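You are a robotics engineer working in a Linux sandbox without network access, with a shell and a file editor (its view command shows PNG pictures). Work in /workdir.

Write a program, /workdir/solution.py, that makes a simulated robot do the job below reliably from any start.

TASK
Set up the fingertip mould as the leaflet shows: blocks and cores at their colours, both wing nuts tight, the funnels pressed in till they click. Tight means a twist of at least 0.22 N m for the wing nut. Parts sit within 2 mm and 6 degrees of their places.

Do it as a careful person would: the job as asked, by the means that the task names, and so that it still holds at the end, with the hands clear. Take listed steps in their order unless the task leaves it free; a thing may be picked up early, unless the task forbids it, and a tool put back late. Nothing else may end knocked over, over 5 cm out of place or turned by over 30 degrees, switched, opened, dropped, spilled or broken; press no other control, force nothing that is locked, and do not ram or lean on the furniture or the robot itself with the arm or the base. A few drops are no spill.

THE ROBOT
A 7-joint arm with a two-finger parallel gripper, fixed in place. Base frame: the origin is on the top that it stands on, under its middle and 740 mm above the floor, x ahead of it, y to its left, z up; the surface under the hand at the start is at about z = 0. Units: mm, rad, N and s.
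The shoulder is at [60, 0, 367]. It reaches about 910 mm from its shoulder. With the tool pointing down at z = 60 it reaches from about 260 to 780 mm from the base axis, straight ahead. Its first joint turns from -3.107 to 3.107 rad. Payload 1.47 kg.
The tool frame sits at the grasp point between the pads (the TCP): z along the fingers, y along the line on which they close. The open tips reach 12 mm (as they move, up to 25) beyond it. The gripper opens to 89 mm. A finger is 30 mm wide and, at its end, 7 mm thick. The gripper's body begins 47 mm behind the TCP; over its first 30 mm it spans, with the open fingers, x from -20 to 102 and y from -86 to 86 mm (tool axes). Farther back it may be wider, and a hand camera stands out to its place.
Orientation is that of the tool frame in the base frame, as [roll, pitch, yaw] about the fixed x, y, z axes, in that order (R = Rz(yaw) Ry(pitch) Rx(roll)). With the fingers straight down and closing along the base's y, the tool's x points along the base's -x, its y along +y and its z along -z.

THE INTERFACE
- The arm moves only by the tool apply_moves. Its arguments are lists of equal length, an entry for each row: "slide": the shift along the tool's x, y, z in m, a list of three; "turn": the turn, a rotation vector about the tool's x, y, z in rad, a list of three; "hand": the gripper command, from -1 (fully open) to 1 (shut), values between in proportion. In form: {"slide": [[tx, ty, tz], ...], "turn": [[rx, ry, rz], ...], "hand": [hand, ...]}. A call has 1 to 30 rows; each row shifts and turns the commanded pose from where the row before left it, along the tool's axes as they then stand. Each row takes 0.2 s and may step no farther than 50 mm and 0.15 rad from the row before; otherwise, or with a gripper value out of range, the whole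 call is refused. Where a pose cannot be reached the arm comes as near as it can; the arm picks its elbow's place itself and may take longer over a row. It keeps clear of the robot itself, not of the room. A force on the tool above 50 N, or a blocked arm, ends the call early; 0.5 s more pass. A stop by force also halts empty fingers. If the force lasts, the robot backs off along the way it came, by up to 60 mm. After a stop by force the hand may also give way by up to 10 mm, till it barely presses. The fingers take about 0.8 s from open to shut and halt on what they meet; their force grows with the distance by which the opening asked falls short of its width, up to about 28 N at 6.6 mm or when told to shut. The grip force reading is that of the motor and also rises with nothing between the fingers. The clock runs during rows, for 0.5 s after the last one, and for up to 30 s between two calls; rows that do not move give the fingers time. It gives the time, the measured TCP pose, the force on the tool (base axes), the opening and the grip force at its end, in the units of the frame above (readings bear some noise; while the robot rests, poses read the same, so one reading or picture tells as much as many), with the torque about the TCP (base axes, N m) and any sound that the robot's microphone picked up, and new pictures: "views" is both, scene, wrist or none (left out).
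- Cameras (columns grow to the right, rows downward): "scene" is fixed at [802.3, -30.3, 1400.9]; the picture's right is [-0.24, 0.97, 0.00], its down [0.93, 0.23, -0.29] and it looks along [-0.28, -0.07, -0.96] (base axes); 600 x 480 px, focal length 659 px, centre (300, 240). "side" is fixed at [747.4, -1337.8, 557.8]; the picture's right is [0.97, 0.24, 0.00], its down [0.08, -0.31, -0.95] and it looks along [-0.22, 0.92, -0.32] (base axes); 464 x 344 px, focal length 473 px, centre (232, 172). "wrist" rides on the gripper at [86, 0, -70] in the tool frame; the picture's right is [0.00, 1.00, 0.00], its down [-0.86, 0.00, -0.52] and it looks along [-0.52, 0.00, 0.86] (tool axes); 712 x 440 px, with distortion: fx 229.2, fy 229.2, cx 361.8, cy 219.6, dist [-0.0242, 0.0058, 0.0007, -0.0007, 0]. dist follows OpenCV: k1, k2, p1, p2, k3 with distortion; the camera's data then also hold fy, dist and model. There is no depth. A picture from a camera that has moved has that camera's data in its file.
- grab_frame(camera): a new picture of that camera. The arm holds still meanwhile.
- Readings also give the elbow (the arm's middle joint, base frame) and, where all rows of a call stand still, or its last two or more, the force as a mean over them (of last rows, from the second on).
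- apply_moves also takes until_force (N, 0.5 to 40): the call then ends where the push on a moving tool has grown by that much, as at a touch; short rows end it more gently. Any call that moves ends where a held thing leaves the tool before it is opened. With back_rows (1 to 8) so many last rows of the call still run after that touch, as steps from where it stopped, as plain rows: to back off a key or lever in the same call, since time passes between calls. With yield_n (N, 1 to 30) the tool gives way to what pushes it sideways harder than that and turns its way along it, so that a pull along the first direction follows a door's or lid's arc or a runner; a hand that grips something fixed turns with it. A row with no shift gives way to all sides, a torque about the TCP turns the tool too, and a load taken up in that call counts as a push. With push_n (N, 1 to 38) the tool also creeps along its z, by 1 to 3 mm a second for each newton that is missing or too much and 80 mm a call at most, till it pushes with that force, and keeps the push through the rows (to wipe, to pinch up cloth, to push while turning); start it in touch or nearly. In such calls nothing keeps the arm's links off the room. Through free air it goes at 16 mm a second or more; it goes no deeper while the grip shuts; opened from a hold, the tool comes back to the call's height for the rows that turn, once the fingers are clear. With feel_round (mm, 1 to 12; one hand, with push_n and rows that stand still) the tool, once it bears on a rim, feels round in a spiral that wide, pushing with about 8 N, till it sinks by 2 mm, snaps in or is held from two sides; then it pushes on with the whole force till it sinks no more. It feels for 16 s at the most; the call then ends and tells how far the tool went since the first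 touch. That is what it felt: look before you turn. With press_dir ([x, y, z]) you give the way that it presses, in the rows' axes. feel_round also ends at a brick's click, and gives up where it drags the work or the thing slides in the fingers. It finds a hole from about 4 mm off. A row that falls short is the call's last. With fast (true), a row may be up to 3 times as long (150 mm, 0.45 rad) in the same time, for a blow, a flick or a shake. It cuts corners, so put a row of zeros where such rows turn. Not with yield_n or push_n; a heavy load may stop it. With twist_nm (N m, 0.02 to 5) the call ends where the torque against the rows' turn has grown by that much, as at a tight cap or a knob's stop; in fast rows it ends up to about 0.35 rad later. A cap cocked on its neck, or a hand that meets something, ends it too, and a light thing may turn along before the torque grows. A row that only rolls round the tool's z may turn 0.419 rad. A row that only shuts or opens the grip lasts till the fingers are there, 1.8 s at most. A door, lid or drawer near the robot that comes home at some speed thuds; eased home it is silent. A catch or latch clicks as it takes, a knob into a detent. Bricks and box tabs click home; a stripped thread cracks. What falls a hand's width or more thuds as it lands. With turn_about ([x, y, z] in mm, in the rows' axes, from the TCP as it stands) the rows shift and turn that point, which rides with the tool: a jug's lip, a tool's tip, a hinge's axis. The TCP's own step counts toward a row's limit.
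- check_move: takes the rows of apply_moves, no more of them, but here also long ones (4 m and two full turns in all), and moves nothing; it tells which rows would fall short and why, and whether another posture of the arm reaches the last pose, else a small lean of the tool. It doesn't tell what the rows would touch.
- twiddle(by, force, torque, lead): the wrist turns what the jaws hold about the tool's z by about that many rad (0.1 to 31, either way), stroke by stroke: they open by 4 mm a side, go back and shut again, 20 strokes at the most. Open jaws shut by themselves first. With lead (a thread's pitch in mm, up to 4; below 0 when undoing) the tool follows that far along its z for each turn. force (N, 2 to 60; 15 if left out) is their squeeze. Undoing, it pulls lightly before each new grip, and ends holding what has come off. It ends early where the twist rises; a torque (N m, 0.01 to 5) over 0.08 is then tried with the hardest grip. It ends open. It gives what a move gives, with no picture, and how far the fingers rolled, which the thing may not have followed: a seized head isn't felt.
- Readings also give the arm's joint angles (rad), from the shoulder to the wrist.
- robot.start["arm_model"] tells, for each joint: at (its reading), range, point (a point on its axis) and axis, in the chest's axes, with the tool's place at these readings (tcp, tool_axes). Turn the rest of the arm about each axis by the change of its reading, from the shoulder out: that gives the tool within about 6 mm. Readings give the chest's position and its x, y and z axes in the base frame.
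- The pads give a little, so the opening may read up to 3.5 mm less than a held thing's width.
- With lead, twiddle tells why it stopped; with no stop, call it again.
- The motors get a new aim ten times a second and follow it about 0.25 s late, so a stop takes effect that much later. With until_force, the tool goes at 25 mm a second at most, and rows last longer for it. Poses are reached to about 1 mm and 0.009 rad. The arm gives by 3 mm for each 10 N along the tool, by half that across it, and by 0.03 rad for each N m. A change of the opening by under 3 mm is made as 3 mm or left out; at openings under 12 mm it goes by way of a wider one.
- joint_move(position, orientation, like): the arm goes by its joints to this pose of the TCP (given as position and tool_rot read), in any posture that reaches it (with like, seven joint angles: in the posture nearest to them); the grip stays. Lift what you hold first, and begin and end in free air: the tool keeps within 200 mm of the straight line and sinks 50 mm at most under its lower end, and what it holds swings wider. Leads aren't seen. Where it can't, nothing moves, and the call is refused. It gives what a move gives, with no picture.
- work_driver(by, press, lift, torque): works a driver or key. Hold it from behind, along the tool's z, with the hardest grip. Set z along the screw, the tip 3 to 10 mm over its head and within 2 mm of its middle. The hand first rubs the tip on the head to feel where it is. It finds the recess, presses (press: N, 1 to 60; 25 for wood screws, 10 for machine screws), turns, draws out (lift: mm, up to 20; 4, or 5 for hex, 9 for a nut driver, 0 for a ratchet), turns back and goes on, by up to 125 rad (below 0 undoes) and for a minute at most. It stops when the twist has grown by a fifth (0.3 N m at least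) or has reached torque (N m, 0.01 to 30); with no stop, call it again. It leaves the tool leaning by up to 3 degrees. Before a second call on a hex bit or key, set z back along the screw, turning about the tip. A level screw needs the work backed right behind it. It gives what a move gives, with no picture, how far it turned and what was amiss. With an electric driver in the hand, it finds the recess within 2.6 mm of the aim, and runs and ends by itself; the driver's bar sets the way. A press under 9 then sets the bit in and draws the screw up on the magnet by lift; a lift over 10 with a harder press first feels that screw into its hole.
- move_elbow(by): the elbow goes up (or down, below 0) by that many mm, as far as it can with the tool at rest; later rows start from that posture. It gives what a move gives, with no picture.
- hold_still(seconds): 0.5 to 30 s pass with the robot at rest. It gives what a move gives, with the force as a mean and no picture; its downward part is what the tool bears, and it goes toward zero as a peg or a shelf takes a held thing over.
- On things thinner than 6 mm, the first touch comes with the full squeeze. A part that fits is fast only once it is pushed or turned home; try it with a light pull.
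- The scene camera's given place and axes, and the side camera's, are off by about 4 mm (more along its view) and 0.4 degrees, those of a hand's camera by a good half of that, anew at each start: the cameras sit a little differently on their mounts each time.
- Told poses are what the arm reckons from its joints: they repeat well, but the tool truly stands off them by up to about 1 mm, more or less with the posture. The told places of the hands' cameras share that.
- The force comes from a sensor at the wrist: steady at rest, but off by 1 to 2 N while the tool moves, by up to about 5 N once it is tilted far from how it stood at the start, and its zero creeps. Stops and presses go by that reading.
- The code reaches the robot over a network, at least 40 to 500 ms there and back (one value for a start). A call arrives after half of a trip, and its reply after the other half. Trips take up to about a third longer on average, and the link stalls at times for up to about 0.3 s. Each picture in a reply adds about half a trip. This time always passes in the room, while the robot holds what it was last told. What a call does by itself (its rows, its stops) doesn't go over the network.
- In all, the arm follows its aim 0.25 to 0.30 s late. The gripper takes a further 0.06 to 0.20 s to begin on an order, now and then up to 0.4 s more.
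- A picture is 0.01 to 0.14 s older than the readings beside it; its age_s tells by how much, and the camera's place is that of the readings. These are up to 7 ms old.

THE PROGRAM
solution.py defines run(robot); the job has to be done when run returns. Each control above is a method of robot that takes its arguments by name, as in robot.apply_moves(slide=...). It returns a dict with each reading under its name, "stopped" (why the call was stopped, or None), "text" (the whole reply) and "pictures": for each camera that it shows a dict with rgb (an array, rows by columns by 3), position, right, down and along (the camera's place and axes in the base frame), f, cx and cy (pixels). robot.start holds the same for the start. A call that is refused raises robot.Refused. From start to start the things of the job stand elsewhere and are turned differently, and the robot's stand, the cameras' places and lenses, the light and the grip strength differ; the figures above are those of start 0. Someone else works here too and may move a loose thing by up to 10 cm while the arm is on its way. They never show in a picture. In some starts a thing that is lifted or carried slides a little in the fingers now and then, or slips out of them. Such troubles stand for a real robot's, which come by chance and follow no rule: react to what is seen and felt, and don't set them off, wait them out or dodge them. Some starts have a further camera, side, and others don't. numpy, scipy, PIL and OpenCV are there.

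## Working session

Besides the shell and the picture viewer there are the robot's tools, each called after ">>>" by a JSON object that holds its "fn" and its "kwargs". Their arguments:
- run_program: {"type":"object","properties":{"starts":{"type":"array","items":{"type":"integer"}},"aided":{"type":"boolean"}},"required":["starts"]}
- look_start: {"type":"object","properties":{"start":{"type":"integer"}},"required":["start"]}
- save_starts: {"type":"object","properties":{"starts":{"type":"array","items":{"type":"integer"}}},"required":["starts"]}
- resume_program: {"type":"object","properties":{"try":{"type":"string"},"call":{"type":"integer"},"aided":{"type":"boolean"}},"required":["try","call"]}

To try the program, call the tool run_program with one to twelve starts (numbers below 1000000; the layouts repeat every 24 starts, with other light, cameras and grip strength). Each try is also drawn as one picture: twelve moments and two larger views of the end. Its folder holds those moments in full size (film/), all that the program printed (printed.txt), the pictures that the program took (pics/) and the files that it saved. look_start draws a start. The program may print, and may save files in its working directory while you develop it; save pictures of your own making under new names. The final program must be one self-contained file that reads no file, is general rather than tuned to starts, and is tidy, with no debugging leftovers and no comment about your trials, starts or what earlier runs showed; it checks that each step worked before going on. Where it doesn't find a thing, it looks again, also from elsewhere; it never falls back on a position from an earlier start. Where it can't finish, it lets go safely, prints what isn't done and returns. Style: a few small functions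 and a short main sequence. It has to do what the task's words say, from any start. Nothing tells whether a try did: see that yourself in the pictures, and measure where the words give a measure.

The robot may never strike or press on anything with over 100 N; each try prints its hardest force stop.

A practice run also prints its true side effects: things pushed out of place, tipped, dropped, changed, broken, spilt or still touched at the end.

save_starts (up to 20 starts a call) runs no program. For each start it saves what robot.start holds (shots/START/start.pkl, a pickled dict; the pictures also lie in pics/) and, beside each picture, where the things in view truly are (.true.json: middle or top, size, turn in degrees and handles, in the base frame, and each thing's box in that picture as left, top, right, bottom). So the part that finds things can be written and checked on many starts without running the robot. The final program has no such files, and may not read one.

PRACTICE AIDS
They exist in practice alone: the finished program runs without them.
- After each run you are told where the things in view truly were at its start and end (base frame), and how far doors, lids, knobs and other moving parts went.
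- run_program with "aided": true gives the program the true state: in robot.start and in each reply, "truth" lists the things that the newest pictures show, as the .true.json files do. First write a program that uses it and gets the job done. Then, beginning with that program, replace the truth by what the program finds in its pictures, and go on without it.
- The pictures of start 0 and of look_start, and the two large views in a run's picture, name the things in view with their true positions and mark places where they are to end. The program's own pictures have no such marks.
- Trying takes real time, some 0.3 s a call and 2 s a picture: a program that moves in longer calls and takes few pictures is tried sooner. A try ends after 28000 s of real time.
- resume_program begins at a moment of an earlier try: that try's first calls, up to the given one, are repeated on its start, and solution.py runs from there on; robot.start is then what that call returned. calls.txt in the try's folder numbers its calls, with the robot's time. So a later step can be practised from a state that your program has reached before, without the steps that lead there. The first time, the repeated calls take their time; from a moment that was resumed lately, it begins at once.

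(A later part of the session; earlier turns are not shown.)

```bash
cd /workdir/dev; cat src/2_shapes* src/7_planning*
```

```text
# ------------------------------------------------------------------------------------ things

COLOURS = ("red", "yellow", "blue")
STATIONS = (-60.0, 0.0, 60.0)
STUDS = (-108.0, 108.0)
STUD_Y, FUNNEL_Y, STUD_TOP = -7.0, 14.0, 88.0
NUT_ROLLS = (-17.5 * DEG, 17.5 * DEG)
WING = [(6.5, 3), (15.6, 7.2), (19.6, 15.8), (18.7, 20), (16.3, 21.8), (11, 21.3), (6.5, 11.5)]

MOULD = Shape([slab(279.4, 89.4, (0, 8)), slab(184, 68, (8, 24))]
              + [lathe([(3.9, 8), (3.9, STUD_TOP - 1), (3, STUD_TOP)], x, STUD_Y, 12) for x in STUDS],
              [oblong(45.2, 51, 24, x) for x in STATIONS])
LABEL = Shape([box((-21, 21), (-46, -33), (7, 23))], spacing=50)
BLOCKS = [Shape([slab(43.9, 49.9, (1.3, 36), radius=1)], [oblong(width, 39.3, 36, radius=5)]) for width in (19.3, 23.3, 27.3)]
PLATE = Shape([slab(244, 54, (0, 8), radius=6)],
              [ring(4.3, 8, x, STUD_Y) for x in STUDS] + [ring(4.85, 8, x, FUNNEL_Y) for x in STATIONS]
              + [oblong(14.5, 8.4, 8, x, STUD_Y) for x in STATIONS])
CORE = Shape([slab(29.6, 17.5, (30.3, 41.7)), slab(12.8, 6.9, (0.3, 30.3))])
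BAR = Shape([slab(239.4, 17.8, (0, 10), radius=3)], [ring(4.3, 10, x) for x in STUDS])
NUT = Shape([lathe([(8.3, 0), (8.3, 11)])]
            + [np.array([[side * x, y, z] for x, z in WING for y in (-1.5, 1.5)]) for side in (-1, 1)], spacing=3)
FUNNEL = Shape([lathe([(4.8, 0), (4.8, 7)]), lathe([(8, 7), (8, 32)]), lathe([(8, 32), (13.5, 41), (13.5, 57)])],
               mouth=ring(12, 57))


def bolts(radius, zs, xs, ys=(0,)):
    return [lathe([(radius, z) for z in zs], x, y, 8) for x, y in product(xs, ys)]


MOULD_BOLTS = Shape(bolts(4.3, (8, 12), (-131, 131), (-36, 36)))
CORE_RACK = Shape([slab(170, 26, (3, 26)), slab(194, 26, (0, 3))] + bolts(3.3, (3, 6), (-91, 91)),
                  [oblong(16, 10, 26, x) for x in (-62, 0, 62)])
FUNNEL_RACK = Shape([slab(150, 26, (3, 14)), slab(174, 26, (0, 3))] + bolts(3.3, (3, 6), (-81, 81)),
                    [ring(6, 14, x) for x in (-58, 0, 58)])
PLATE_RESTS, BAR_RESTS = (Shape([slab(10, width, (0, 12), x) for x in (-75, 75)] + [slab(140, 16, (0, 3))]
                                + bolts(3.3, (3, 6), (-30, 30))) for width in (50, 30))
BOARD = Shape([np.array([[x, y, z] for x in (-210, 210) for y, z in ((-97, 5), (-96, 4), (52, 264), (53, 263))])])
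EASEL = Shape([np.array([[x, y, z] for x in (-212, 212) for y, z in ((-100, 0), (50, 268), (100, 268), (100, 0))])], spacing=10)
BEHIND_EASEL = Shape([box((-280, 280), (100, 420), (0, 268))], spacing=30)
STAND = Shape([box((-137, 137), (-132, 212), (68, 101))], spacing=8)
PEDESTAL = Shape([lathe([(118, 0), (118, 68)])], spacing=10)
COLUMN = Shape([lathe([(60, 100), (60, 400)], 60)], spacing=20)
POLE = Shape([lathe([(35, 100), (35, 1000)], -100, 170, 8)], spacing=25)


def resting(shape, *attitudes, roll=0.0):
    """Poses of a shape on the table; an attitude is a tilt about x and y, a range of headings and a height."""
    poses = []
    for tilt_x, tilt_y, headings, height in attitudes:
        pose = turn([tilt_x * DEG, tilt_y * DEG, 0]) @ turn(Z * roll) @ shift(*-shape.middle)
        pose = shift(z=height - carry(pose, shape.corners)[:, 2].min()) @ pose
        poses += [turn(Z * yaw * DEG) @ pose for yaw in range(0, headings, 3 if shape.radius > 100 else 10)]
    return poses


@dataclass
class Pinch:
    """A way to hold a part: the closing direction, the width, and the patch that the pads should cover.

    A pinch that grazes needs all of its patch, for which the fingertips may brush the table.
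    """
    axis: np.ndarray
    up: np.ndarray
    width: float
    patch: np.ndarray
    enough: float
    cost: float
    grazes: bool


def pinch(axis, width, across, heights, enough, middle=0.0, cost=0.0, grazes=False):
    up = Y if axis[2] else Z
    patch = [a * np.cross(axis, up) + h * up + middle * axis for a in np.linspace(*across, 9) for h in np.linspace(*heights, 9)]
    return Pinch(axis, up, width, np.array(patch), enough, cost, grazes)


@dataclass
class Kind:
    """What parts of one sort share.

    turns is the number of headings in which such a part looks the same, rests are the poses in which it
    lies on the table, stages the tilts (each with a cost) in which it is best put down for a regrasp and
    those of second choice, and drops the heights above its seat at which it may be let go.
    """
    name: str
    shape: Shape
    turns: int
    rests: list
    pinches: list
    stages: list
    drops: tuple = (0,)


BLOCK_KINDS = {colour: Kind(
    "block", shape, 2, resting(shape, (0, 0, 180, 1.3), (90, 0, 360, 0), (0, 90, 360, 0), (180, 0, 180, 0)),
    [pinch(Y, 50, (-21, 21), (2, 36), 0.3), pinch(X, 44, (-24, 24), (2, 36), 0.28), pinch(Z, 36, (-20, 20), (-23, 23), 0.3, 18)],
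    [{(0, 0): 0}, {(90, 0): 0, (0, 90): 0}], (0, 6)) for colour, shape in zip(COLOURS, BLOCKS)}
PLATE_KIND = Kind(
    "core plate", PLATE, 1, resting(PLATE, (0, 0, 360, 12), (0, 0, 360, 0)),
    [pinch(Y, 54, (x - 30, x + 30), (0, 8), 0.45, cost=abs(x) / 12) for x in (0, -25, 25)], [{(0, 0): 0}])
BAR_KIND = Kind(
    "keeper bar", BAR, 2, resting(BAR, (0, 0, 180, 12), (0, 0, 180, 0), (90, 0, 180, 0)),
    [pinch(Y, 18, (x - 30, x + 30), (0, 10), 0.3, cost=abs(x) / 12) for x in (0, -25, 25)], [{(0, 0): 0}])
CORE_KIND = Kind(
    "core", CORE, 2, resting(CORE, (0, 0, 180, 0.3), (180, 0, 180, 0), (80, 0, 360, 0), (0, 75, 360, 0)),
    [pinch(Y, 18, (-15, 15), (30, 42), 0.5), pinch(X, 30, (-9, 9), (30, 42), 0.6),
     pinch(X, 13, (-3.5, 3.5), (2, 28), 0.6, cost=1), pinch(Y, 7, (-6.5, 6.5), (2, 28), 0.6, cost=1)],
    [{(80, 0): 0, (0, 75): 0}], (24,))
NUT_KIND = Kind(
    "wing nut", NUT, 2, resting(NUT, (0, 0, 180, 0), (90, 0, 360, 0), (118, 0, 360, 0), (180, 0, 180, 0))
    + [pose for roll in NUT_ROLLS for pose in resting(NUT, (90, 0, 360, 0), roll=roll)],
    [pinch(X, 39.2, (-1.5, 1.5), (14, 19), 1.0), pinch(Z, 21.8, (-6, 6), (-1.5, 1.5), 0.9, 10.9, cost=2),
     pinch(X, 39.2, (-1, 1), (15.5, 16.5), 0.6, cost=1.5, grazes=True)]
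    + [pinch(carry(turn(Z * roll), X), 38.3, (-4.6, 4.6), (16, 17), 0.6, cost=1.5, grazes=True) for roll in NUT_ROLLS],
    [{(0, 0): 0, (15, 0): 0.4, (25, 0): 1.2, (32, 0): 2}, {(90, 0): 0}])
FUNNEL_KIND = Kind(
    "funnel", FUNNEL, 12, resting(FUNNEL, (60, 0, 360, 0), (81, 0, 360, 0), (102, 0, 360, 0), (0, 0, 1, 0), (180, 0, 1, 0)),
    [pinch(axis, 27, (-1, 1), (41, 57), 0.9) for axis in ring(1, 0, corners=24)[:12]]
    + [pinch(axis, 16, (-1, 1), (8, 23), 0.8, cost=1) for axis in ring(1, 0, corners=24)[[0, 1, -1]]]
    + [pinch(Z, 57, (-2, 2), (0, 4), 0.8, 28.5, cost=2)], [{(81, 0): 0}])


@dataclass(eq=False)
class Thing:
    name: str
    shape: Shape
    pose: np.ndarray = None
    colour: str = None
    kind: Kind = None
    homes: tuple = ()
    tried: tuple = ()
    placed: bool = False

    @property
    def middle(self):
        return carry(self.pose, self.shape.middle)

    @property
    def cloud(self):
        return carry(self.pose, self.shape.cloud)

    def at(self, pose):
        return replace(self, pose=pose)

    def expected_at(self, pose):
        """A copy to look for at a known place; there a cream thing shows better by its edges alone."""
        return replace(self, pose=pose, colour=None if self.colour == "cream" else self.colour)

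    def hides(self, points, eye):
        local = inverse(self.pose)
        return self.shape.hides(carry(local, points), carry(local, eye))


def new_part(kind, colour):
    return Thing(f"{colour} {kind.name}" if kind.name in ("block", "core") else kind.name, kind.shape, None, colour, kind)
# ---------------------------------------------------------------------------------- planning

SIDESTEPS, DEPTHS = np.arange(-12, 12.1, 2), np.arange(-12, 27, 0.5)
APPROACH, MOST_LEAN = 60.0, 64 * DEG


@dataclass(eq=False)
class Goal:
    """Where a part is to be let go, how far above that it first meets its seat, and whether a loose hold will do."""
    pose: np.ndarray
    depth: float = 9.0
    cost: float = 0.0
    rough: bool = False


@dataclass
class Seat:
    """A part's place on a support, how far above it the part begins to engage, and whether any heading will do."""
    support: Thing
    place: np.ndarray
    depth: float
    round: bool = False

    def goals(self, part):
        return [Goal(shift(z=drop) @ pose, self.depth - drop, 0.2 * (drop - part.kind.drops[0])) for drop in part.kind.drops
                for pose in around(self.support.pose @ self.place, 12 if self.round else part.kind.turns)]

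    def nearest(self, part):
        """The part's right pose that is most like its present one."""
        poses = around(self.support.pose @ self.place, 180 if self.round else part.kind.turns)
        return max(poses, key=lambda pose: np.sum(pose[:3, :3] * part.pose[:3, :3]))

    def holds(self, part):
        right = part.at(self.nearest(part))
        return norm(part.middle - right.middle) < 1.8 and norm(offset(part.pose, right.pose)[3:]) < min(5 * DEG, 3 / part.shape.radius)


@dataclass
class Plan:
    """One way to take a part to a goal; grasp is the tool's pose in the part's frame."""
    cost: float
    grasp: np.ndarray
    width: float
    opening: float
    release: float
    goal: Goal


def grips(part):
    """Frames in the part from which fingers may close on it: on a pinch's patch, leaning about its axis."""
    for pinch, side, angle in product(part.kind.pinches, (1, -1), np.arange(0, 360, 7.5) * DEG):
        frame = shift(*pinch.patch.mean(0))
        frame[:3, :3] = np.column_stack([np.cross(side * pinch.axis, -pinch.up), side * pinch.axis, -pinch.up])
        yield pinch, frame @ turn(Y * angle)


def lean_cost(tool):
    """Upright is best for the hand; leaning, it does best with the camera on top and the fingers level."""
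    lean = np.arccos(np.clip(-tool[2, 2], -1, 1))
    if lean > MOST_LEAN or abs(tool[2, 1]) > 0.55:
        return np.inf
    return 0.3 * lean + 0.8 * lean ** 2 + 0.6 * min(0, tool[2, 0]) ** 2 + 4 * tool[2, 1] ** 2


def repeat_cost(tool, tried):
    """What has been tried at the same spot has failed, or the part would not be there any more."""
    return 2 * sum(norm(tool[:3, 3] - other[:3, 3]) < 40 and np.sum(tool[:3, :3] * other[:3, :3]) > 2.9 for other in tried)


def hold_costs(pinch, frame):
    """How poorly the pads cover the patch, for each sidestep and depth of the fingers."""
    x, _, z = carry(inverse(frame), pinch.patch).T

    def cover(edge):
        across, along = ((15 - abs(x - SIDESTEPS[:, None])) / edge).clip(0, 1), ((DEPTHS[:, None] - z) / edge).clip(0, 1)
        return (across[:, None] * along).min(2) if pinch.grazes else across @ along.T / len(x)

    firm, centred = np.minimum(cover(4.5) / pinch.enough, 1), np.minimum(cover(11) / pinch.enough, 1.3)
    return np.where(firm > 0.3, 6 * (1 - firm) + 1.3 - centred + 0.002 * SIDESTEPS[:, None] ** 2 + 0.005 * DEPTHS, np.inf)


def swept_boxes(width, opening, inner_margin=1.3):
    """The room that the hand needs as it closes, with safety margins, measured from its fingertips."""
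    boxes = hand_boxes(opening)
    boxes[:8, 1, 2] += fingertip(width) - fingertip(opening)
    boxes += np.array([1.3, 1.3, 2, 2, 3, 3, 4, 4, 6, 6, 6])[:, None, None] * [[-1], [1]] - Z * fingertip(width)
    boxes[0:6:2, 0, 1], boxes[1:6:2, 1, 1] = width / 2 - inner_margin, inner_margin - width / 2
    return boxes


def free_depths(points, frame, boxes, floor=None):
    """For each sidestep and depth, whether the boxes can come in along the frame's z without meeting a point or the floor."""
    local, limit = carry(inverse(frame), points), np.full(len(SIDESTEPS), np.inf)
    if floor is not None:
        limit = (Space.heights(frame, boxes).min() + SIDESTEPS * frame[2, 0] - floor) / -frame[2, 2]
    for low, high in boxes:
        x, _, z = local[((local > low + [SIDESTEPS[0], 0, -APPROACH]) & (local < high + [SIDESTEPS[-1], 0, DEPTHS[-1]])).all(1)].T
        x = x - SIDESTEPS[:, None]
        limit = np.minimum(limit, np.where((x > low[0]) & (x < high[0]), z - high[2], np.inf).min(1, initial=np.inf))
    return DEPTHS <= limit[:, None]


def opening_costs(space, frame, width, margins, floor=0.3):
    """For each sidestep and depth, the cost of the widest of these finger margins that is free, and that opening."""
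    points = space.near(frame[:3, 3], 270)
    costs, openings = np.full((2, len(SIDESTEPS), len(DEPTHS)), np.inf)
    for margin, cost in margins:
        free = free_depths(points, frame, swept_boxes(width, width + 2 * margin), floor) & (cost < costs)
        costs[free], openings[free] = cost, width + 2 * margin
    return costs, openings


def pick_path(tool):
    return [tool, tool @ shift(z=-APPROACH)]


def place_path(tool, depth):
    return [tool, tool @ shift(z=-APPROACH), shift(z=depth + 16) @ tool]


def plan_transfer(part, goals, space):
    """The best way to take the part to one of the goals without a regrasp, or None."""
    takes = [(lean_cost(part.pose @ frame) + pinch.cost + repeat_cost(part.pose @ frame, part.tried), pinch, frame)
             for pinch, frame in grips(part)]
    options = [(cost + lean_cost(goal.pose @ frame) + goal.cost, index, pinch, frame, goal)
               for index, (cost, pinch, frame) in enumerate(takes) if cost < np.inf
               for goal in goals if goal.rough or not pinch.grazes]
    picks, best, least = {}, None, 16.0
    for cost, index, pinch, frame, goal in sorted(options, key=lambda option: option[0]):
        if cost > least:
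            break
        if index not in picks:
            costs, openings = opening_costs(space, part.pose @ frame, pinch.width, ((8, 0), (5, 0.4), (2.5, 1.5)),
                                            -2.0 if pinch.grazes else 0.3)
            costs[~free_depths(part.shape.cloud, frame, swept_boxes(pinch.width, pinch.width + 16, -0.5))] = np.inf
            costs += hold_costs(pinch, frame)
            strain = space.posture(pick_path(part.pose @ frame @ shift(z=-12)))[0] if costs.min() < np.inf else np.inf
            picks[index] = costs, openings, strain
        costs, openings, strain = picks[index]
        if cost + costs.min() + strain > least:
            continue
        if cost + costs.min() + strain + space.posture([goal.pose @ frame @ shift(z=-12)])[0] > least:
            continue
        release_costs, releases = opening_costs(space, goal.pose @ frame, pinch.width, ((5, 0), (2.5, 0.6)))
        costs = costs + release_costs
        i, j = np.unravel_index(costs.argmin(), costs.shape)
        grasp = frame @ shift(SIDESTEPS[i], 0, DEPTHS[j] - fingertip(pinch.width))
        cost += costs[i, j]
        if cost + strain < least + 1:
            cost += space.posture(pick_path(part.pose @ grasp))[0] + space.posture(place_path(goal.pose @ grasp, goal.depth))[0]
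            if cost < least:
                best, least = Plan(cost, grasp, pinch.width, openings[i, j], releases[i, j], goal), cost
    return best


def around(pose, count):
    """The pose in so many headings about its own z."""
    return [pose @ turn(Z * 2 * PI * k / count) for k in range(count)]


def crowding(part, spots, space):
    """How poor these spots of the table are for taking a part from, and how much room it would have there."""
    spots = spots * [1, 1, 0]
    room = cKDTree(space.points[space.points[:, 2] < 150] * [1, 1, 0]).query(spots)[0] - part.shape.radius
    reach = norm(spots - space.kinematics.shoulder * [1, 1, 0])
    return np.maximum(0, 1 - room / 90) ** 2 * 5 + ((reach - 430) / 130) ** 2, room


def staging_goals(part, stages, space, mould):
    """Poses on open spots of the table from which the part is easier to take: upright, or with its top to the robot."""
    spots = carry(mould.pose, box(np.arange(-400, 401, 20), np.arange(-250, -79, 20), [0])) * [1, 1, 0]
    costs, room = crowding(part, spots, space)
    costs = np.where(room > 15, costs + norm(spots - part.middle) / 900, np.inf)
    goals = []
    for _ in range(2):
        spot = spots[costs.argmin()]
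        inward = unit((space.kinematics.shoulder - spot) * [1, 1, 0])
        for (tilt, cost), yaw, drop in product(stages.items(), np.arange(0, 360, 30) * DEG, (0, 5)):
            pose = shift(*spot) @ turn(Z * yaw) @ shift(z=drop) @ resting(part.shape, (*tilt, 1, 0))[0]
            cost += costs.min() + 0.25 * drop + (1 - pose[:3, 2] @ inward if max(tilt) > 45 else 0)
            goals += [Goal(same, cost=cost, rough=True) for same in around(pose, min(2, part.kind.turns))]
        costs[norm(spots - spot) < 150] = np.inf
    return [goal for goal in goals if goal.cost < np.inf]


def plan_drag(part, space):
    """For a part that cannot be gripped: the path on which the shut fingertips draw it into the open, or None."""
    cloud = part.cloud
    top = cloud[np.argmax(cloud[:, 2] - 0.05 * norm(cloud - part.middle))]
    ways = [way for way in ring(35, 0, corners=16)
            if min(space.tree.query(cloud + share * way)[0].min() for share in (0.15, 0.3, 0.6, 1)) > min(3, space.tree.query(cloud)[0].min())]
    tips, options = box((-15, 15), (-7, 7), [fingertip(0)]), []
    for way in sorted(ways, key=lambda way: crowding(part, top + way, space)[0])[:3]:
        for yaw, lean, roll in product(np.arange(0, 360, 30) * DEG, np.array([0, 15, 30, 45, 55]) * DEG, (0, PI / 2, PI, -PI / 2)):
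            tool = turn(Z * yaw) @ turn(Y * (PI + lean)) @ turn(Z * roll)
            corners = carry(tool, tips)
            tool = shift(*top - corners[corners[:, 2] < corners[:, 2].min() + 1].mean(0)) @ tool
            path = [shift(*way + 10 * Z) @ tool @ shift(z=-APPROACH), shift(*way) @ tool, tool, shift(z=10) @ tool @ shift(z=-APPROACH)]
            if all(space.hand_room(pose, 0) > 4 for pose in path):
                options.append((lean + space.posture(path)[0] + crowding(part, top + way, space)[0], path))
    cost, path = min(options, key=lambda option: option[0], default=(np.inf, None))
    return path if cost < np.inf else None


def way_out(space, tool, width):
    """Poses that lift the hand and its load: straight up or, from under something, with a step to the side."""
    def cost(path):
        steps = np.vstack([np.linspace(a, b, 4)[1:] for a, b in zip([np.zeros(3)] + path, path)])
        squeeze = sum(max(0, min(6, step[2] / 3) - space.hand_room(shift(*step) @ tool, width)) for step in steps)
        return squeeze + norm(path[1] - path[0]) / 10 + (100 if len(space.kinematics.postures(shift(*path[-1]) @ tool)) == 0 else 0)

    sides = [np.zeros(3)] + [side for length in (20, 40, 65) for side in ring(length, 0, corners=8)]
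    paths = [[Z * up, Z * up + side, Z * 45 + side] for side in sides for up in (24, 12, 3)]
    best = paths[0] if cost(paths[0]) < 2 else min(paths, key=cost)
    return [shift(*step) @ tool for step in (best if best[1][:2].any() else best[2:])]
```

```bash
cd /workdir/dev; cat src/8_skills*
```

```text
# ------------------------------------------------------------------------------------ skills

def distance(part, pose, other):
    """How far the part's corners lie apart in two poses, at most."""
    return norm(carry(pose, part.shape.corners) - carry(other, part.shape.corners)).max()


class Hand:
    """Picking parts up and putting them down.

    held is the pose of the part in the tool's frame, and sighted the pose that suits its picture there best;
    a slide in the fingers is told by how the latter changes, and sure whether any pose suits the picture.
    origin is where the part was taken from.
    """

    def __init__(self, arm, bench):
        self.arm, self.bench = arm, bench
        self.part = self.held = self.sighted = self.origin = self.plan = None
        self.engaged, self.sure, self.opening = False, False, FULL_WIDTH

    def space(self):
        return self.bench.space(self.part, load=self.part and self.part.at(self.held))

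    def reach(self, path):
        """Bring the tool to the last pose of a path, in a posture that suits all of it."""
        space = self.space()
        for _ in range(3):
            _, joints = space.posture(path, self.arm.joints)
            if joints is not None and self.arm.travel(joints, space):
                return
        raise Trouble("there is no free way for the arm")

    def come_to(self, tools, opening):
        """Bring the fingers, that far open, before the handiest of these poses; return that pose."""
        space = self.space()
        tool = min(tools, key=lambda tool: space.posture(pick_path(tool), self.arm.joints)[0])
        self.arm.open_to(opening)
        self.reach(pick_path(tool))
        self.engaged, self.opening = True, opening
        return tool

    def choose(self, part, goals, *gone, limit=9.0):
        """The plan that takes the part to a goal or, if that costs over the limit, to where it can be taken better."""
        space = self.bench.space(part, *gone)
        plan = plan_transfer(part, goals, space)
        for stages in part.kind.stages:
            if plan is None or plan.cost > limit:
                staged = plan_transfer(part, staging_goals(part, stages, space, self.bench.mould), space)
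                if staged:
                    return staged if plan is None or staged.cost < plan.cost else plan
        return plan

    def take(self, part, goals, limit):
        """Get the part into the fingers for one of the goals, or else one step nearer to that; tell if it is held."""
        self.plan = self.choose(part, goals, limit=limit)
        if self.plan is None:
            self.make_room(part)
        elif self.approach(part):
            self.pick(part)
            if self.plan.goal in goals:
                return True
            self.set_down()
        return False

    def make_room(self, part):
        """Put aside a neighbour that is in the way of the fingers, or else draw the part into the open."""
        for other in self.bench.neighbours(part, 45):
            if other.shape.radius < 100 and self.choose(part, [], other) and self.choose(other, []):
                self.bench.inspect(other)
                self.plan = self.choose(other, [])
                if self.plan and self.approach(other):
                    self.pick(other)
                    self.set_down()
                return
        self.drag(part)

    def drag(self, part):
        """Draw a part over the table with the shut fingertips lightly on its top."""
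        arm, path = self.arm, plan_drag(part, self.bench.space(part))
        if path is None:
            raise Trouble("there is no way to take it")
        arm.open_to(0)
        self.reach(path)
        self.lower(path[2], 10, -3, 3.0)
        arm.move(shift(z=arm.pose[2, 3] - 1.2 - arm.aim[2, 3]) @ arm.aim)
        arm.move(shift(*(path[1] - path[2])[:2, 3]) @ arm.aim, step=3, until_force=15)
        arm.move(shift(z=12) @ arm.aim)
        arm.move(arm.aim @ shift(z=-APPROACH))

    def approach(self, part):
        """Bring the open fingers before the part; tell whether a look from there shows it still in its place."""
        part.tried += (part.pose @ self.plan.grasp,)
        self.come_to(part.tried[-1:], self.plan.opening)
        before = part.pose
        seen = self.bench.confirm(part, [self.arm.look()], (3, 3, 0.4, 0.01, 0.01, 0.05))
        lay_flat(part, self.bench.things(part))
        self.engaged = seen and distance(part, before, part.pose) < 3
        return self.engaged

    def pick(self, part):
        arm, tool = self.arm, part.pose @ self.plan.grasp
        arm.move(tool @ shift(z=-40))
        if arm.move(tool, step=8, until_force=6) and norm(offset(arm.pose, tool)[:3]) > 2.5:
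            raise Trouble("the fingers met something beside it")
        arm.open_to(0)
        if not -4.5 < arm.width - self.plan.width < 3:
            raise Trouble("the fingers missed it")
        self.part, self.origin, arm.load_width = part, part.pose, arm.width
        self.held = self.sighted = shift(*carry(inverse(arm.pose), tool[:3, 3]) * [1, 0, 1]) @ inverse(self.plan.grasp)
        self.check_hold((0.7, 0.2, 0.7, 0.005, 0.02, 0.005))
        overhangs = Space(arm.kinematics, self.bench.frame + self.bench.easel, part.at(self.held))
        for pose in way_out(overhangs, arm.aim, arm.width):
            if arm.move(pose, step=10, until_force=20):
                raise Trouble("it is caught")

    def check_hold(self, leeway=(0.15, 0.15, 0.15, 0.001, 0.001, 0.001)):
        """Look whether the part has moved in the fingers by more than the leeway, and return that view.

        One picture cannot tell a move along the line of sight from none, so a move has to suit it much better.
        """
        arm, view, others = self.arm, self.arm.look(), self.bench.things(self.part)
        pads = arm.pose @ shift(z=fingertip(arm.width) - 8)
        downhill = pads @ turn(Y * np.arctan2(-pads[2, 0], -pads[2, 2]))

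        def suit(handicap, slide, spread, reaches):
            load = self.part.expected_at(shift(*slide * downhill[:3, 2]) @ arm.pose @ self.sighted)
            return fit(load, [view], spread, others, reaches, downhill), handicap, inverse(arm.pose) @ load.pose

        guesses = [suit(0, 0, leeway, (3, 2, 1.5))]
        if guesses[0][0] < 0.6:
            guesses += [suit(0.2, slide, (0.2, 0.15, 2, 0.001, 0.01, 0.001), (4, 3, 2, 1.5)) for slide in range(3, 20, 4)]
            guesses += [suit(0.26, 0, (2, 0.2, 4, 0.01, 0.1, 0.01), (14, 6, 4, 3, 2, 1.5))]
        _, moved, sighted = max(guesses, key=lambda guess: guess[0] - guess[1])
        if moved:
            self.held = sighted @ inverse(self.sighted) @ self.held
        self.sighted, self.sure = sighted, any(merit > 0.33 for merit, _, _ in guesses)
        return view

    def hover(self, support=None):
        """Bring the part above its goal and line it up by sight; return the tool's pose for the goal."""
        goal = self.plan.goal
        self.reach(place_path(goal.pose @ inverse(self.held), goal.depth))
        view, pose = self.check_hold(), goal.pose
        if support:
            seen = support.at(support.pose)
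            if fit(seen, [view], [1, 1, 0.4, 0.001, 0.001, 0.002], self.bench.things(support), (4, 3, 2, 1.5)) > 0.4:
                pose = seen.pose @ inverse(support.pose) @ pose
        return pose @ inverse(self.held)

    def lower(self, tool, start, end=-2.5, force=6.0):
        """Go gently down between two heights above a pose, till something is felt; tell the height reached."""
        self.arm.move(shift(z=start) @ tool, step=6, until_force=force + 4)
        if not self.arm.reply["stopped"]:
            self.arm.move(shift(z=end) @ tool, step=1.5, until_force=force)
        return self.arm.pose[2, 3] - tool[2, 3]

    def set_down(self):
        """Put the part down at the plan's goal, on the open table."""
        tool = self.hover()
        self.lower(tool, 6 if self.sure else 22, force=4.0)
        self.let_go()

    def let_go(self):
        self.withdraw(self.plan.release)

    def withdraw(self, width):
        """Open the fingers that far and draw them back."""
        arm = self.arm
        if self.part:
            self.part.pose, self.part = arm.pose @ self.held, None
        arm.open_to(width)
        self.engaged = False
        arm.move(arm.aim @ shift(z=-APPROACH), step=15)

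    def recover(self):
        """After a trouble: put back what is still held, and get the empty hand clear."""
        arm = self.arm
        if arm.load_width:
            self.plan.goal = Goal(self.origin, 30)
            arm.move(shift(z=45) @ arm.aim, step=10, until_force=20)
            self.set_down()
        elif self.engaged:
            self.withdraw(self.opening)
```

```bash
cd /workdir/dev; cat src/5_arm* src/6_bench*; cat trace.py e6.py e10.py e9.py; cat lg.sh; ls ../runs | tail -30
```

```text
# --------------------------------------------------------------------------------------- arm

class Arm:
    """The robot's controls, the pose that it is told to hold (aim), and what its last reply told."""

    def __init__(self, robot):
        self.robot, self.kinematics = robot, Kinematics(robot.start)
        self.load_width, self.snaps = None, 0
        self.read(robot.start)
        self.aim, self.hand = self.pose, -1.0
        self.mount = inverse(self.pose) @ camera_pose(robot.start["pictures"]["wrist"])

    def read(self, reply):
        self.reply, self.width = reply, reply["grip_width"]
        self.snaps += any(sound in str(reply.get("heard")) for sound in ("snap", "click"))
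        self.joints, self.force = np.array(reply["joint angles"]), np.array(reply.get("mean force", reply["force"]))
        self.pose = shift(*reply["position"])
        self.pose[:3, :3] = Rotation.from_euler("xyz", reply["tool_rot"]).as_matrix()
        if self.load_width and (self.width < self.load_width - 4.5 or "left the tool" in reply["text"]):
            self.aim, self.load_width = self.pose, None
            raise Trouble("the part slipped out of the fingers")
        return reply["stopped"]

    def send(self, slides, turns, **options):
        """Run rows, evened out to the steps that the robot keeps; tell why it stopped short, if it did."""
        slides, turns = (np.diff(np.cumsum(rows, 0).round(digits), axis=0, prepend=0) for rows, digits in ((slides, 1), (turns, 3)))
        try:
            return self.read(self.robot.apply_moves(slide=(slides / 1000).tolist(), turn=turns.tolist(),
                                                    hand=[self.hand] * len(slides), **options))
        except self.robot.Refused as refusal:
            self.aim = self.pose
            raise Trouble(f"a move was refused ({refusal})")

    def move(self, target, step=30.0, angle=0.12, **options):
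        """Go straight to a pose."""
        start, twist = self.aim, offset(self.aim, target)
        count = int(max(norm(twist[:3]) / step, norm(twist[3:]) / angle)) + 1
        rows = [twist.reshape(2, 3) @ nudge(start, twist * k / count)[:3, :3] / count for k in range(count)]
        self.aim = target
        for i in range(0, count, 30):
            if self.send(*np.stack(rows[i:i + 30], 1), **options):
                weights = twist * [1, 1, 1, 2500, 2500, 2500]
                self.aim = nudge(start, twist * (offset(start, self.pose) @ weights) / (twist @ weights + 1e-9))
                break
        if "now the measured one" in self.reply["text"] or norm(offset(self.aim, self.pose) * [1, 1, 1, 100, 100, 100]) > 8:
            self.aim = self.pose
        return self.reply["stopped"]

    def roll(self, angle, step, torque):
        """Turn the hand about its own axis, but no farther than till it meets that torque."""
        count = int(abs(angle) / step) + 1
        stopped = self.send(np.zeros((count, 3)), [Z * angle / count] * count, twist_nm=torque)
        self.aim = self.pose if stopped else self.aim @ turn(Z * angle)
        return stopped

    def stay(self, rows=1, **options):
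        stopped = self.send(np.zeros((rows, 3)), np.zeros((rows, 3)), **options)
        if stopped:
            self.aim = self.pose
        return stopped

    def open_to(self, width):
        self.hand, self.load_width = float(np.clip(1 - 2 * width / FULL_WIDTH, -1, 1)), None
        self.stay()

    def hop(self, joints):
        """Go by the joints to this posture; tell whether the robot would."""
        tool = self.kinematics.forward(joints)[2]
        angles = Rotation.from_matrix(tool[:3, :3]).as_euler("xyz")
        try:
            stopped = self.read(self.robot.joint_move(position=tool[:3, 3].tolist(), orientation=angles.tolist(),
                                                      like=joints.tolist()))
        except self.robot.Refused:
            return False
        self.aim = self.pose if stopped else tool
        if stopped:
            raise Trouble(f"the arm was stopped on its way ({stopped})")
        return True

    def swing(self, joints, splits=3):
        """Turn the joints evenly to this posture, in hops over which the tool goes nearly straight."""
        places = self.kinematics.forward(np.linspace(self.joints, joints, 9))[2][:, :3, 3]
        if (norm(places - np.linspace(places[0], places[-1], 9)).max() > 130
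                or places[:, 2].min() < min(places[[0, -1], 2]) - 30):
            return self.swing((self.joints + joints) / 2, splits) and self.swing(joints, splits)
        if self.hop(joints):
            return True
        if splits == 0:
            self.kinematics.refused.append(joints)
            return False
        return self.swing((self.joints + joints) / 2, splits - 1) and self.swing(joints, splits - 1)

    def travel(self, joints, space):
        """Go to this posture on a free way; tell whether the arm got there."""
        route = space.route(self.joints, joints, self.width)
        return route is not None and all(self.swing(via) for via in route)

    def look(self):
        """A picture from the hand's camera."""
        self.stay(views="wrist")
        boxes = hand_boxes(self.width)[:-2]
        hand = Thing("hand", Shape([box(*(limits + [[-1], [1]]).T) for limits in boxes], spacing=99), self.pose)
        return View(self.reply["pictures"]["wrist"], self.pose, self.mount, [hand])

    def overview(self):
        """A picture from the fixed camera above the table."""
        picture = self.robot.grab_frame(camera="scene")["pictures"]["scene"]
        return View(picture, np.eye(4), camera_pose(picture))
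# ------------------------------------------------------------------------------------- bench

def mould_guesses(view, count=4, cell=4.0):
    """Likely poses of the mould: where it and its two racks show grey against the table."""
    xs, ys = np.arange(-200, 1100, cell), np.arange(-950, 750, cell)
    spots = np.stack(np.meshgrid(xs, ys, [15.0]), -1)[:, :, 0]
    pixels = view.project(spots).astype(np.float32)
    plan = cv2.remap(view.masks["grey"] - view.masks["table"], pixels, None, cv2.INTER_LINEAR)
    half, guesses = int(400 / cell), []
    for yaw in np.arange(0, 360, 3) * DEG:
        template = np.zeros((2 * half + 1,) * 2, np.float32)
        for grow, value in ((28, -1), (0, 1)):
            for length, width, x, y, weight in ((280, 90, 0, 0, 0.6), (180, 26, -285, 20, 1.3), (160, 26, 275, 20, 1.3)):
                corners = carry(turn(Z * yaw), oblong(length + grow, width + grow, 0, x, y))[:, :2] / cell + half
                cv2.fillConvexPoly(template, np.round(corners * 16).astype(np.int32), value * (weight if value > 0 else 1), shift=4)
        _, score, _, (i, j) = cv2.minMaxLoc(cv2.filter2D(plan, -1, template, borderType=cv2.BORDER_CONSTANT))
        guesses.append((score, shift(xs[i], ys[j]) @ turn(Z * yaw)))
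    best = []
    for _, pose in sorted(guesses, key=lambda guess: -guess[0]):
        if all(norm(offset(pose, other) * [1, 1, 1, 0, 0, 200]) > 60 for other in best):
            best.append(pose)
    return best[:count]


class Bench:
    """What stands where, and the looking that finds it out."""

    def __init__(self, arm):
        self.arm = arm
        self.mould, self.board = Thing("mould", MOULD), Thing("leaflet", BOARD)
        self.frame = [Thing("stand", shape, np.eye(4), "any") for shape in (STAND, PEDESTAL, COLUMN, POLE)]
        self.fixtures, self.easel, self.labels = [], [], []
        self.blocks = [new_part(BLOCK_KINDS[colour], colour) for colour in COLOURS]
        self.cores = [new_part(CORE_KIND, colour) for colour in COLOURS]
        self.plate, self.bar = new_part(PLATE_KIND, "grey"), new_part(BAR_KIND, "black")
        self.nuts = [new_part(NUT_KIND, "yellow") for _ in STUDS]
        self.funnels = [new_part(FUNNEL_KIND, "cream") for _ in STATIONS]
        self.parts = [self.plate, self.bar, *self.blocks, *self.cores, *self.nuts, *self.funnels]

    def set_mould(self, pose):
        """Place the mould, and with it the racks and rests of its work station and the parts' homes on them."""
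        self.mould.pose = pose
        self.fixtures = [self.mould] + [Thing(name, shape, pose @ shift(x, y)) for name, shape, x, y in (
            ("core rack", CORE_RACK, -285, 20), ("funnel rack", FUNNEL_RACK, 275, 20),
            ("plate rests", PLATE_RESTS, -200, 115), ("bar rests", BAR_RESTS, 200, 115), ("bolts", MOULD_BOLTS, 0, 0))]
        for parts, rack, xs, z in zip((self.cores, self.funnels, [self.plate], [self.bar]), self.fixtures[1:],
                                      ((-62, 0, 62), (-58, 0, 58), (0,), (0,)), (4, 7, 12, 12)):
            for part in parts:
                part.homes = [rack.pose @ shift(x, 0, z) for x in xs]
        leaflets = [pose @ shift(x, 252) for x in (-90, 90)] if self.board.pose is None else [self.board.pose]
        self.easel = [Thing("leaflet", shape, at, "any") for at in leaflets for shape in (EASEL, BEHIND_EASEL)]

    def things(self, *but):
        return [thing for thing in self.frame + self.fixtures + self.labels + self.easel + self.parts
                if thing.pose is not None and thing not in but]

    def space(self, *but, load=None):
        return Space(self.arm.kinematics, self.things(*but), load)

    def peer(self, target, distance, earlier=(), lean=0.0, part=None):
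        """Take a picture of a place, or of the part there, from about that far and from another side than the earlier views."""
        arm, space, options = self.arm, self.space(), []
        aim = CAMERA + distance * np.array([-np.sin(14 * DEG), 0, np.cos(14 * DEG)])
        around, screens = target + ring(25, 5, corners=8), self.frame + self.easel
        if part:
            around, screens = part.cloud[::len(part.cloud) // 24], self.things(part)
        for yaw, tilt in product(np.arange(0, 360, 30) * DEG, np.array([-25, 0, 20, 40]) * DEG):
            tool = shift(*target) @ turn(Z * yaw) @ turn(Y * (PI + tilt)) @ shift(*-aim)
            postures, eye = arm.kinematics.postures(tool), carry(tool, CAMERA)
            if len(postures) and tool[2, 3] > 55:
                costs = arm.kinematics.strain(postures) + 0.25 * norm(postures - arm.joints)
                same_side = sum(max(0, 0.2 + unit(eye - target)[:2] @ unit(view.eye - target)[:2] * 2
                                    + tool[:3, 1] @ view.pose[:3, 0] / 2) for view in earlier)
                hidden = np.any([thing.hides(around, eye) for thing in screens], 0).mean()
                options.append((costs.min() + 3 * same_side + 3 * abs(tilt - lean) + 15 * hidden, postures[costs.argmin()]))
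        for _, joints in sorted(options, key=lambda option: option[0]):
            if space.room(joints, FULL_WIDTH) > 25 and arm.travel(joints, space):
                return arm.look()
        raise Trouble("there is no way to look at the table")

    def find_mould(self):
        """Find the mould from above, confirm it with the hand's camera, and calibrate that camera on it."""
        arm = self.arm
        for aside in (0.0, 0.9, -1.8, 0.9):
            if aside:
                arm.swing(arm.joints + aside * np.eye(7)[0])
            for guess in mould_guesses(arm.overview(), 2):
                self.set_mould(guess)
                views = [self.peer(self.mould.middle * [1, 1, 0], 340)]
                self.mould.pose = mould_guesses(views[0], 1)[0]
                if fit(self.mould, views, [8, 8, 4, 0.005, 0.005, 0.04]) > 0.4:
                    self.set_mould(self.mould.pose)
                    return views
        raise Trouble("the mould was not found")

    def calibrate(self, views):
        """Fit the mould's pose and the hand camera's true place on its mount to these views."""
        self.mould.pose = shift(*self.mould.pose[:2, 3]) @ turn(Z * heading(self.mould.pose[:3, 0]))
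        for reaches in ((18, 8, 4, 3), (2, 1.5, 1.5)):
            fit(self.mould, views, [5, 5, 0, 0, 0, 0.02], reaches=reaches,
                camera_spread=np.array([3, 3, 4, 0.005, 0.005, 0.005]))
        self.set_mould(self.mould.pose)

    def survey(self, views):
        """Look at the mould from near, and at both ends of the work station from two sides."""
        for x, lean in ((-70, 20), (70, -25), (70, 20), (-70, -25)):
            views.append(self.peer(carry(self.mould.pose, X * x), 240, views[-2:], lean * DEG))
        self.calibrate(views)
        for x in (-300, 300):
            views.append(self.peer(carry(self.mould.pose, [x, -40, 0]), 340))
            views.append(self.peer(carry(self.mould.pose, [x, -40, 0]), 340, views[-1:]))
        self.calibrate(views)
        return views

    def read_labels(self, views):
        """Which colour each station of the mould has."""
        self.labels = []
        for x in STATIONS:
            spots = carry(self.mould.pose, box(x + np.array([-9, 0, 9]), [-39.5], [8]))
            votes = {colour: sum(sample(view.masks[colour], view.project(spots)[None])[0] @ view.sees(spots, [self.mould])
                                 for view in views) for colour in COLOURS}
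            self.labels.append(Thing("label", LABEL, self.mould.pose @ shift(x), max(votes, key=votes.get)))
        if len({label.colour for label in self.labels}) < len(COLOURS):
            raise Trouble("the colours on the mould could not be read")

    def find_leaflet(self, views):
        boards = [Thing("leaflet", BOARD, self.mould.pose @ shift(x, 267), "grey") for x in range(-96, 97, 12)]
        shares = [fit(board, views, [8, 10, 1, 0.001, 0.001, 0.05], self.frame, (10, 6, 4, 3, 2)) for board in boards]
        if max(shares) > 0.68:
            self.board = boards[np.argmax(shares)]
            self.set_mould(self.mould.pose)

    def take_stock(self, views, parts):
        """Find in the views those of the parts whose places are not known."""
        spots = carry(self.mould.pose, level_grid((0, 0), 620, 380, 4))
        for part in parts:
            if part.pose is None:
                part.pose = locate(part, views, self.things(), spots)

    def confirm(self, part, views, spread=(5, 5, 1.5, 0.02, 0.02, 0.08)):
        """Refine a part's pose from the views if they show it about there; tell whether they do."""
        there = part.expected_at(part.pose)
        if views and fit(there, views, spread, self.things(part)) > 0.45:
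            part.pose = there.pose
            return True
        return False

    def look_over(self, place, distance, part=None):
        """Pictures of a place from two sides and from above."""
        views = [self.peer(place, distance, (), -25 * DEG, part)]
        views += [self.peer(place, distance, views, -25 * DEG, part)]
        return views + [self.peer(place, distance, (), 20 * DEG, part)]

    def look_at(self, part):
        return self.look_over(np.append(part.middle[:2], np.clip(part.middle[2] - 25, 0, 50)), 170 + part.shape.radius, part)

    def search(self, *parts):
        """Look all over the table till these parts are found."""
        places = (0, -60), (300, -120), (-300, -120), (-300, 90), (0, 90), (300, 90), (500, 0), (-500, 0), (0, -250)
        for distance, (x, y) in product((300, 220), places):
            if all(part.pose is not None for part in parts):
                return
            place = carry(self.mould.pose, [x, y, 0])
            views = self.look_over(place, distance)
            self.take_stock(views, parts)
            for part in parts:
                if part.pose is None:
                    part.pose = locate(part, views, self.things(), level_grid(place, 200, 200, 4), anyhow=True)

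    def inspect(self, part):
        """Find out from near how a part and its neighbours lie."""
        for _ in range(4):
            self.search(part)
            if part.pose is None:
                raise Failure(f"the {part.name} was not found")
            place, views = part.middle, self.look_at(part)
            spots = level_grid(place, 200, 200, 4)
            part.pose = locate(part, views, self.things(part), spots, anyhow=True)
            if part.pose is not None and norm((part.middle - place)[:2]) < 45:
                break
        else:
            raise Trouble("it could not be made out")
        for other in self.neighbours(part, 110):
            if not self.confirm(other, views, (1.5, 1.5, 0.5, 0.02, 0.02, 0.04)):
                found = locate(other, views, self.things(other), spots)
                other.pose = other.pose if found is None else found

    def neighbours(self, part, distance):
        """The loose parts within that distance of a part, the nearest first."""
        gaps = {other: cKDTree(part.cloud).query(other.cloud)[0].min()
                for other in self.parts if other is not part and not other.placed and other.pose is not None}
        return sorted((other for other in gaps if gaps[other] < distance), key=gaps.get)
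import pickle as _pk, time as _time
_LOG=open('calls.log','w')
def note(*a): print('  #',*a,file=_LOG,flush=True)
class Trace:
    "dev only: logs every call"
    def __init__(s, robot):
        s.r=robot; s.start=robot.start; s.Refused=robot.Refused; s.n=0; s.q=robot.start['joint angles']; Trace.last=s; s.pk=open('replies.pkl','wb'); _pk.dump(('start',{},robot.start),s.pk)
    def __getattr__(s,name):
        f=getattr(s.r,name)
        def call(**kw):
            s.n+=1; short={k:v for k,v in kw.items() if k not in('slide','turn','hand','position','orientation','like','camera','views')}
            if 'slide' in kw:
                short.update(n=len(kw['slide']),d=(np.sum(kw['slide'],0)*1000).round(1).tolist(),h=round(kw['hand'][-1],2))
                t=np.sum(kw['turn'],0).round(3)
                if abs(t).max()>.004: short['t']=t.tolist()
            short=' '.join(f'{k}={np.round(v,2).tolist()}' for k,v in short.items()).replace(', ',',')
            try: r=f(**kw)
            except Exception as e:
                print(s.n,name,short,'REFUSED',e,np.round(kw.get('like',0),2),'from',s.q,file=_LOG,flush=True); raise
            skip=('clock','position','tool_rot','force:','wrist_torque','grip_width','grasp_force','joint angles','elbow','chest','joints allow','taken')
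            extra=[l for l in r['text'].split('\n') if not l.startswith(skip)]
            print(s.n,name[:5],short,'->',*[str(r[k]).replace(' ','') for k in('position','force','wrist_torque','grip_width') if k in r],extra if extra else '',file=_LOG,flush=True)
            _pk.dump((name,kw,r),s.pk); s.pk.flush(); Trace.last=s; s.q=r.get('joint angles',s.q)
            return r
        return call
np.set_printoptions(precision=2,suppress=True,linewidth=170)
_fit=fit; _FITS=open('fits.pkl','wb'); _QUIET=[0]
def fit(thing,views,spread,others=(),reaches=(8,4,3,2,1.5),frame=None,**kw):
    p0=thing.pose; m0=thing.middle; q=_fit(thing,views,spread,others,reaches,frame,**kw)
    if not _QUIET[0] and thing.name!='leaflet':
        R=np.eye(3) if frame is None else frame[:3,:3]
        note('fit',thing.name,round(q,2),(thing.middle-m0)@R,offset(p0,thing.pose)[3:]@R/DEG)
        _pk.dump((Trace.last.n,thing.name,p0,thing.pose,q),_FITS); _FITS.flush()
    return q
_locate=locate
def locate(part,*a,**k):
    _QUIET[0]=1; r=_locate(part,*a,**k); _QUIET[0]=0
    note('locate',part.name,None if r is None else (part.at(r).middle,round(np.degrees(np.arccos(np.clip(r[2,2],-1,1)))))); return r
_plan=plan_transfer
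def plan_transfer(part,goals,*a,**k):
    t=_time.time(); p=_plan(part,goals,*a,**k); ang=lambda t: round(np.degrees(np.arccos(min(1,-t[2,2])))*(1 if t[2,0]>0 else -1))
    note('plan',part.name,len(goals),p and f'cost {p.cost:.1f} w{p.width} open{p.opening} rel{p.release} lean {ang(part.pose@p.grasp)},{ang(p.goal.pose@p.grasp)} tcp{p.grasp[:3,3]}',f'{_time.time()-t:.1f}s'); return p
def dump(b,name='state.pkl'):
    _pk.dump(dict(mould=b.mould.pose,board=b.board.pose,fix=b.arm.mount,parts=[(p.pose,p.placed) for p in b.parts],labels=[l.colour for l in b.labels],call=Trace.last.n,hand=b.arm.hand),open(name,'wb'))
def load(b,path):
    c=_pk.load(open(path,'rb')); b.board.pose=c['board']; b.set_mould(c['mould']); b.arm.mount[:]=c['fix']; b.arm.hand=c['hand']
    b.labels=[Thing('label',LABEL,b.mould.pose@shift(x),k) for x,k in zip(STATIONS,c['labels'])]
    for p,(q,pl) in zip(b.parts,c['parts']): p.pose,p.placed=q,pl
_run=run; _persist=Job.persist; _T0=_time.time(); _K=[0]
def persist(self,step,part,*a):
    _K[0]+=1; dump(self.bench,f's{_K[0]}.pkl'); note('=====',_K[0],step.__name__,part.name); n0=Trace.last.n
    _persist(self,step,part,*a)
    if self.attempt: note('attempts',self.attempt+1)
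Job.persist=persist
_init=Trouble.__init__
def _tr(self,msg): note('TROUBLE',msg); _init(self,msg)
Trouble.__init__=_tr
def run(robot):
    _run(Trace(robot)); print('calls',Trace.last.n,'time',round(_time.time()-_T0),'cpu',round(_time.process_time()))
_hover=Hand.hover; _dropped=set(); _rng=np.random.default_rng(5)
def hover(self,support=None):
    if self.part not in _dropped:
        _dropped.add(self.part); goal=self.plan.goal; space=self.space(); arm=self.arm
        _,q=space.posture(place_path(goal.pose@inverse(self.held),goal.depth),arm.joints)
        route=q is not None and space.route(arm.joints,q,arm.width)
        if route:
            k=_rng.integers(len(route))
            for via in route[:k]: arm.swing(via)
            arm.swing(arm.joints+(route[k]-arm.joints)*_rng.uniform(0.05,0.95))
            note('DROP',self.part.name,arm.pose[:3,3]); arm.open_to(arm.width+14); arm.open_to(0)
            raise Trouble('dropped for the test')
    return _hover(self,support)
Hand.hover=hover
def run(robot):
    robot.start["pictures"]=robot.grab_frame(camera="wrist")["pictures"]
    job=Job(Trace(robot)); arm,b,hand=job.arm,job.bench,job.hand
    load(b,'/workdir/runs/044_start46/s20.pkl')
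    for nut in b.nuts:
        nut.pose=nut.pose@turn(Z*0.35)
        hand.come_to(job.astride(nut),NUT_OPENING)
        arm.move(min(job.astride(nut),key=lambda t:norm(offset(arm.aim,t))),step=10,until_force=8)
        for sign in (1,-1):
            arm.open_to(NUT_OPENING); arm.move(min(job.astride(nut),key=lambda t:norm(offset(arm.aim,t)))@turn(Z*sign*0.25)); arm.open_to(0); h0=heading(arm.pose[:3,0]); row=[]
            for k in range(12):
                arm.send(np.zeros((1,3)),[Z*sign*0.02]); arm.aim=arm.aim@turn(Z*sign*0.02)
                row.append('%.2f:%.2f'%(wrap(h0-heading(arm.pose[:3,0])),arm.reply['wrist_torque'][2]))
            arm.open_to(NUT_OPENING); arm.stay(views='scene')
            print(sign,*row,[t['yaw'] for t in arm.reply['truth'] if t['name']=='wing nut'])
        hand.withdraw(NUT_OPENING)
#!/bin/bash
# lg.sh run : condensed call log
cat $(ls -d /workdir/runs/$1* | head -1)/calls.log | sed 's/the commanded pose.*//; s/d=.0.0,0.0,0.0. //; s/.mean force[^]]*\].//; s/stopped in row/stop/; s/the force on the tool changed by as much as was asked//; s/the torque grew by the amount asked//; s/apply //; s/\.0,/,/g; s/\.0\]/]/g; s/array//' | sed "s/'stops so far[^']*',\? \?//" | cut -c1-190
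037_start20
038_start9
039_start9
040_start9
041_start10
041_start11
041_start13
041_start14
041_start3
041_start5
041_start6
041_start7
042_start20
043_start20
044_start28
044_start39
044_start41
044_start42
044_start43
044_start45
044_start46
044_start47
045_start46
046_start46
047_start26
047_start33
047_start35
047_start37
047_start40
047_start44
```

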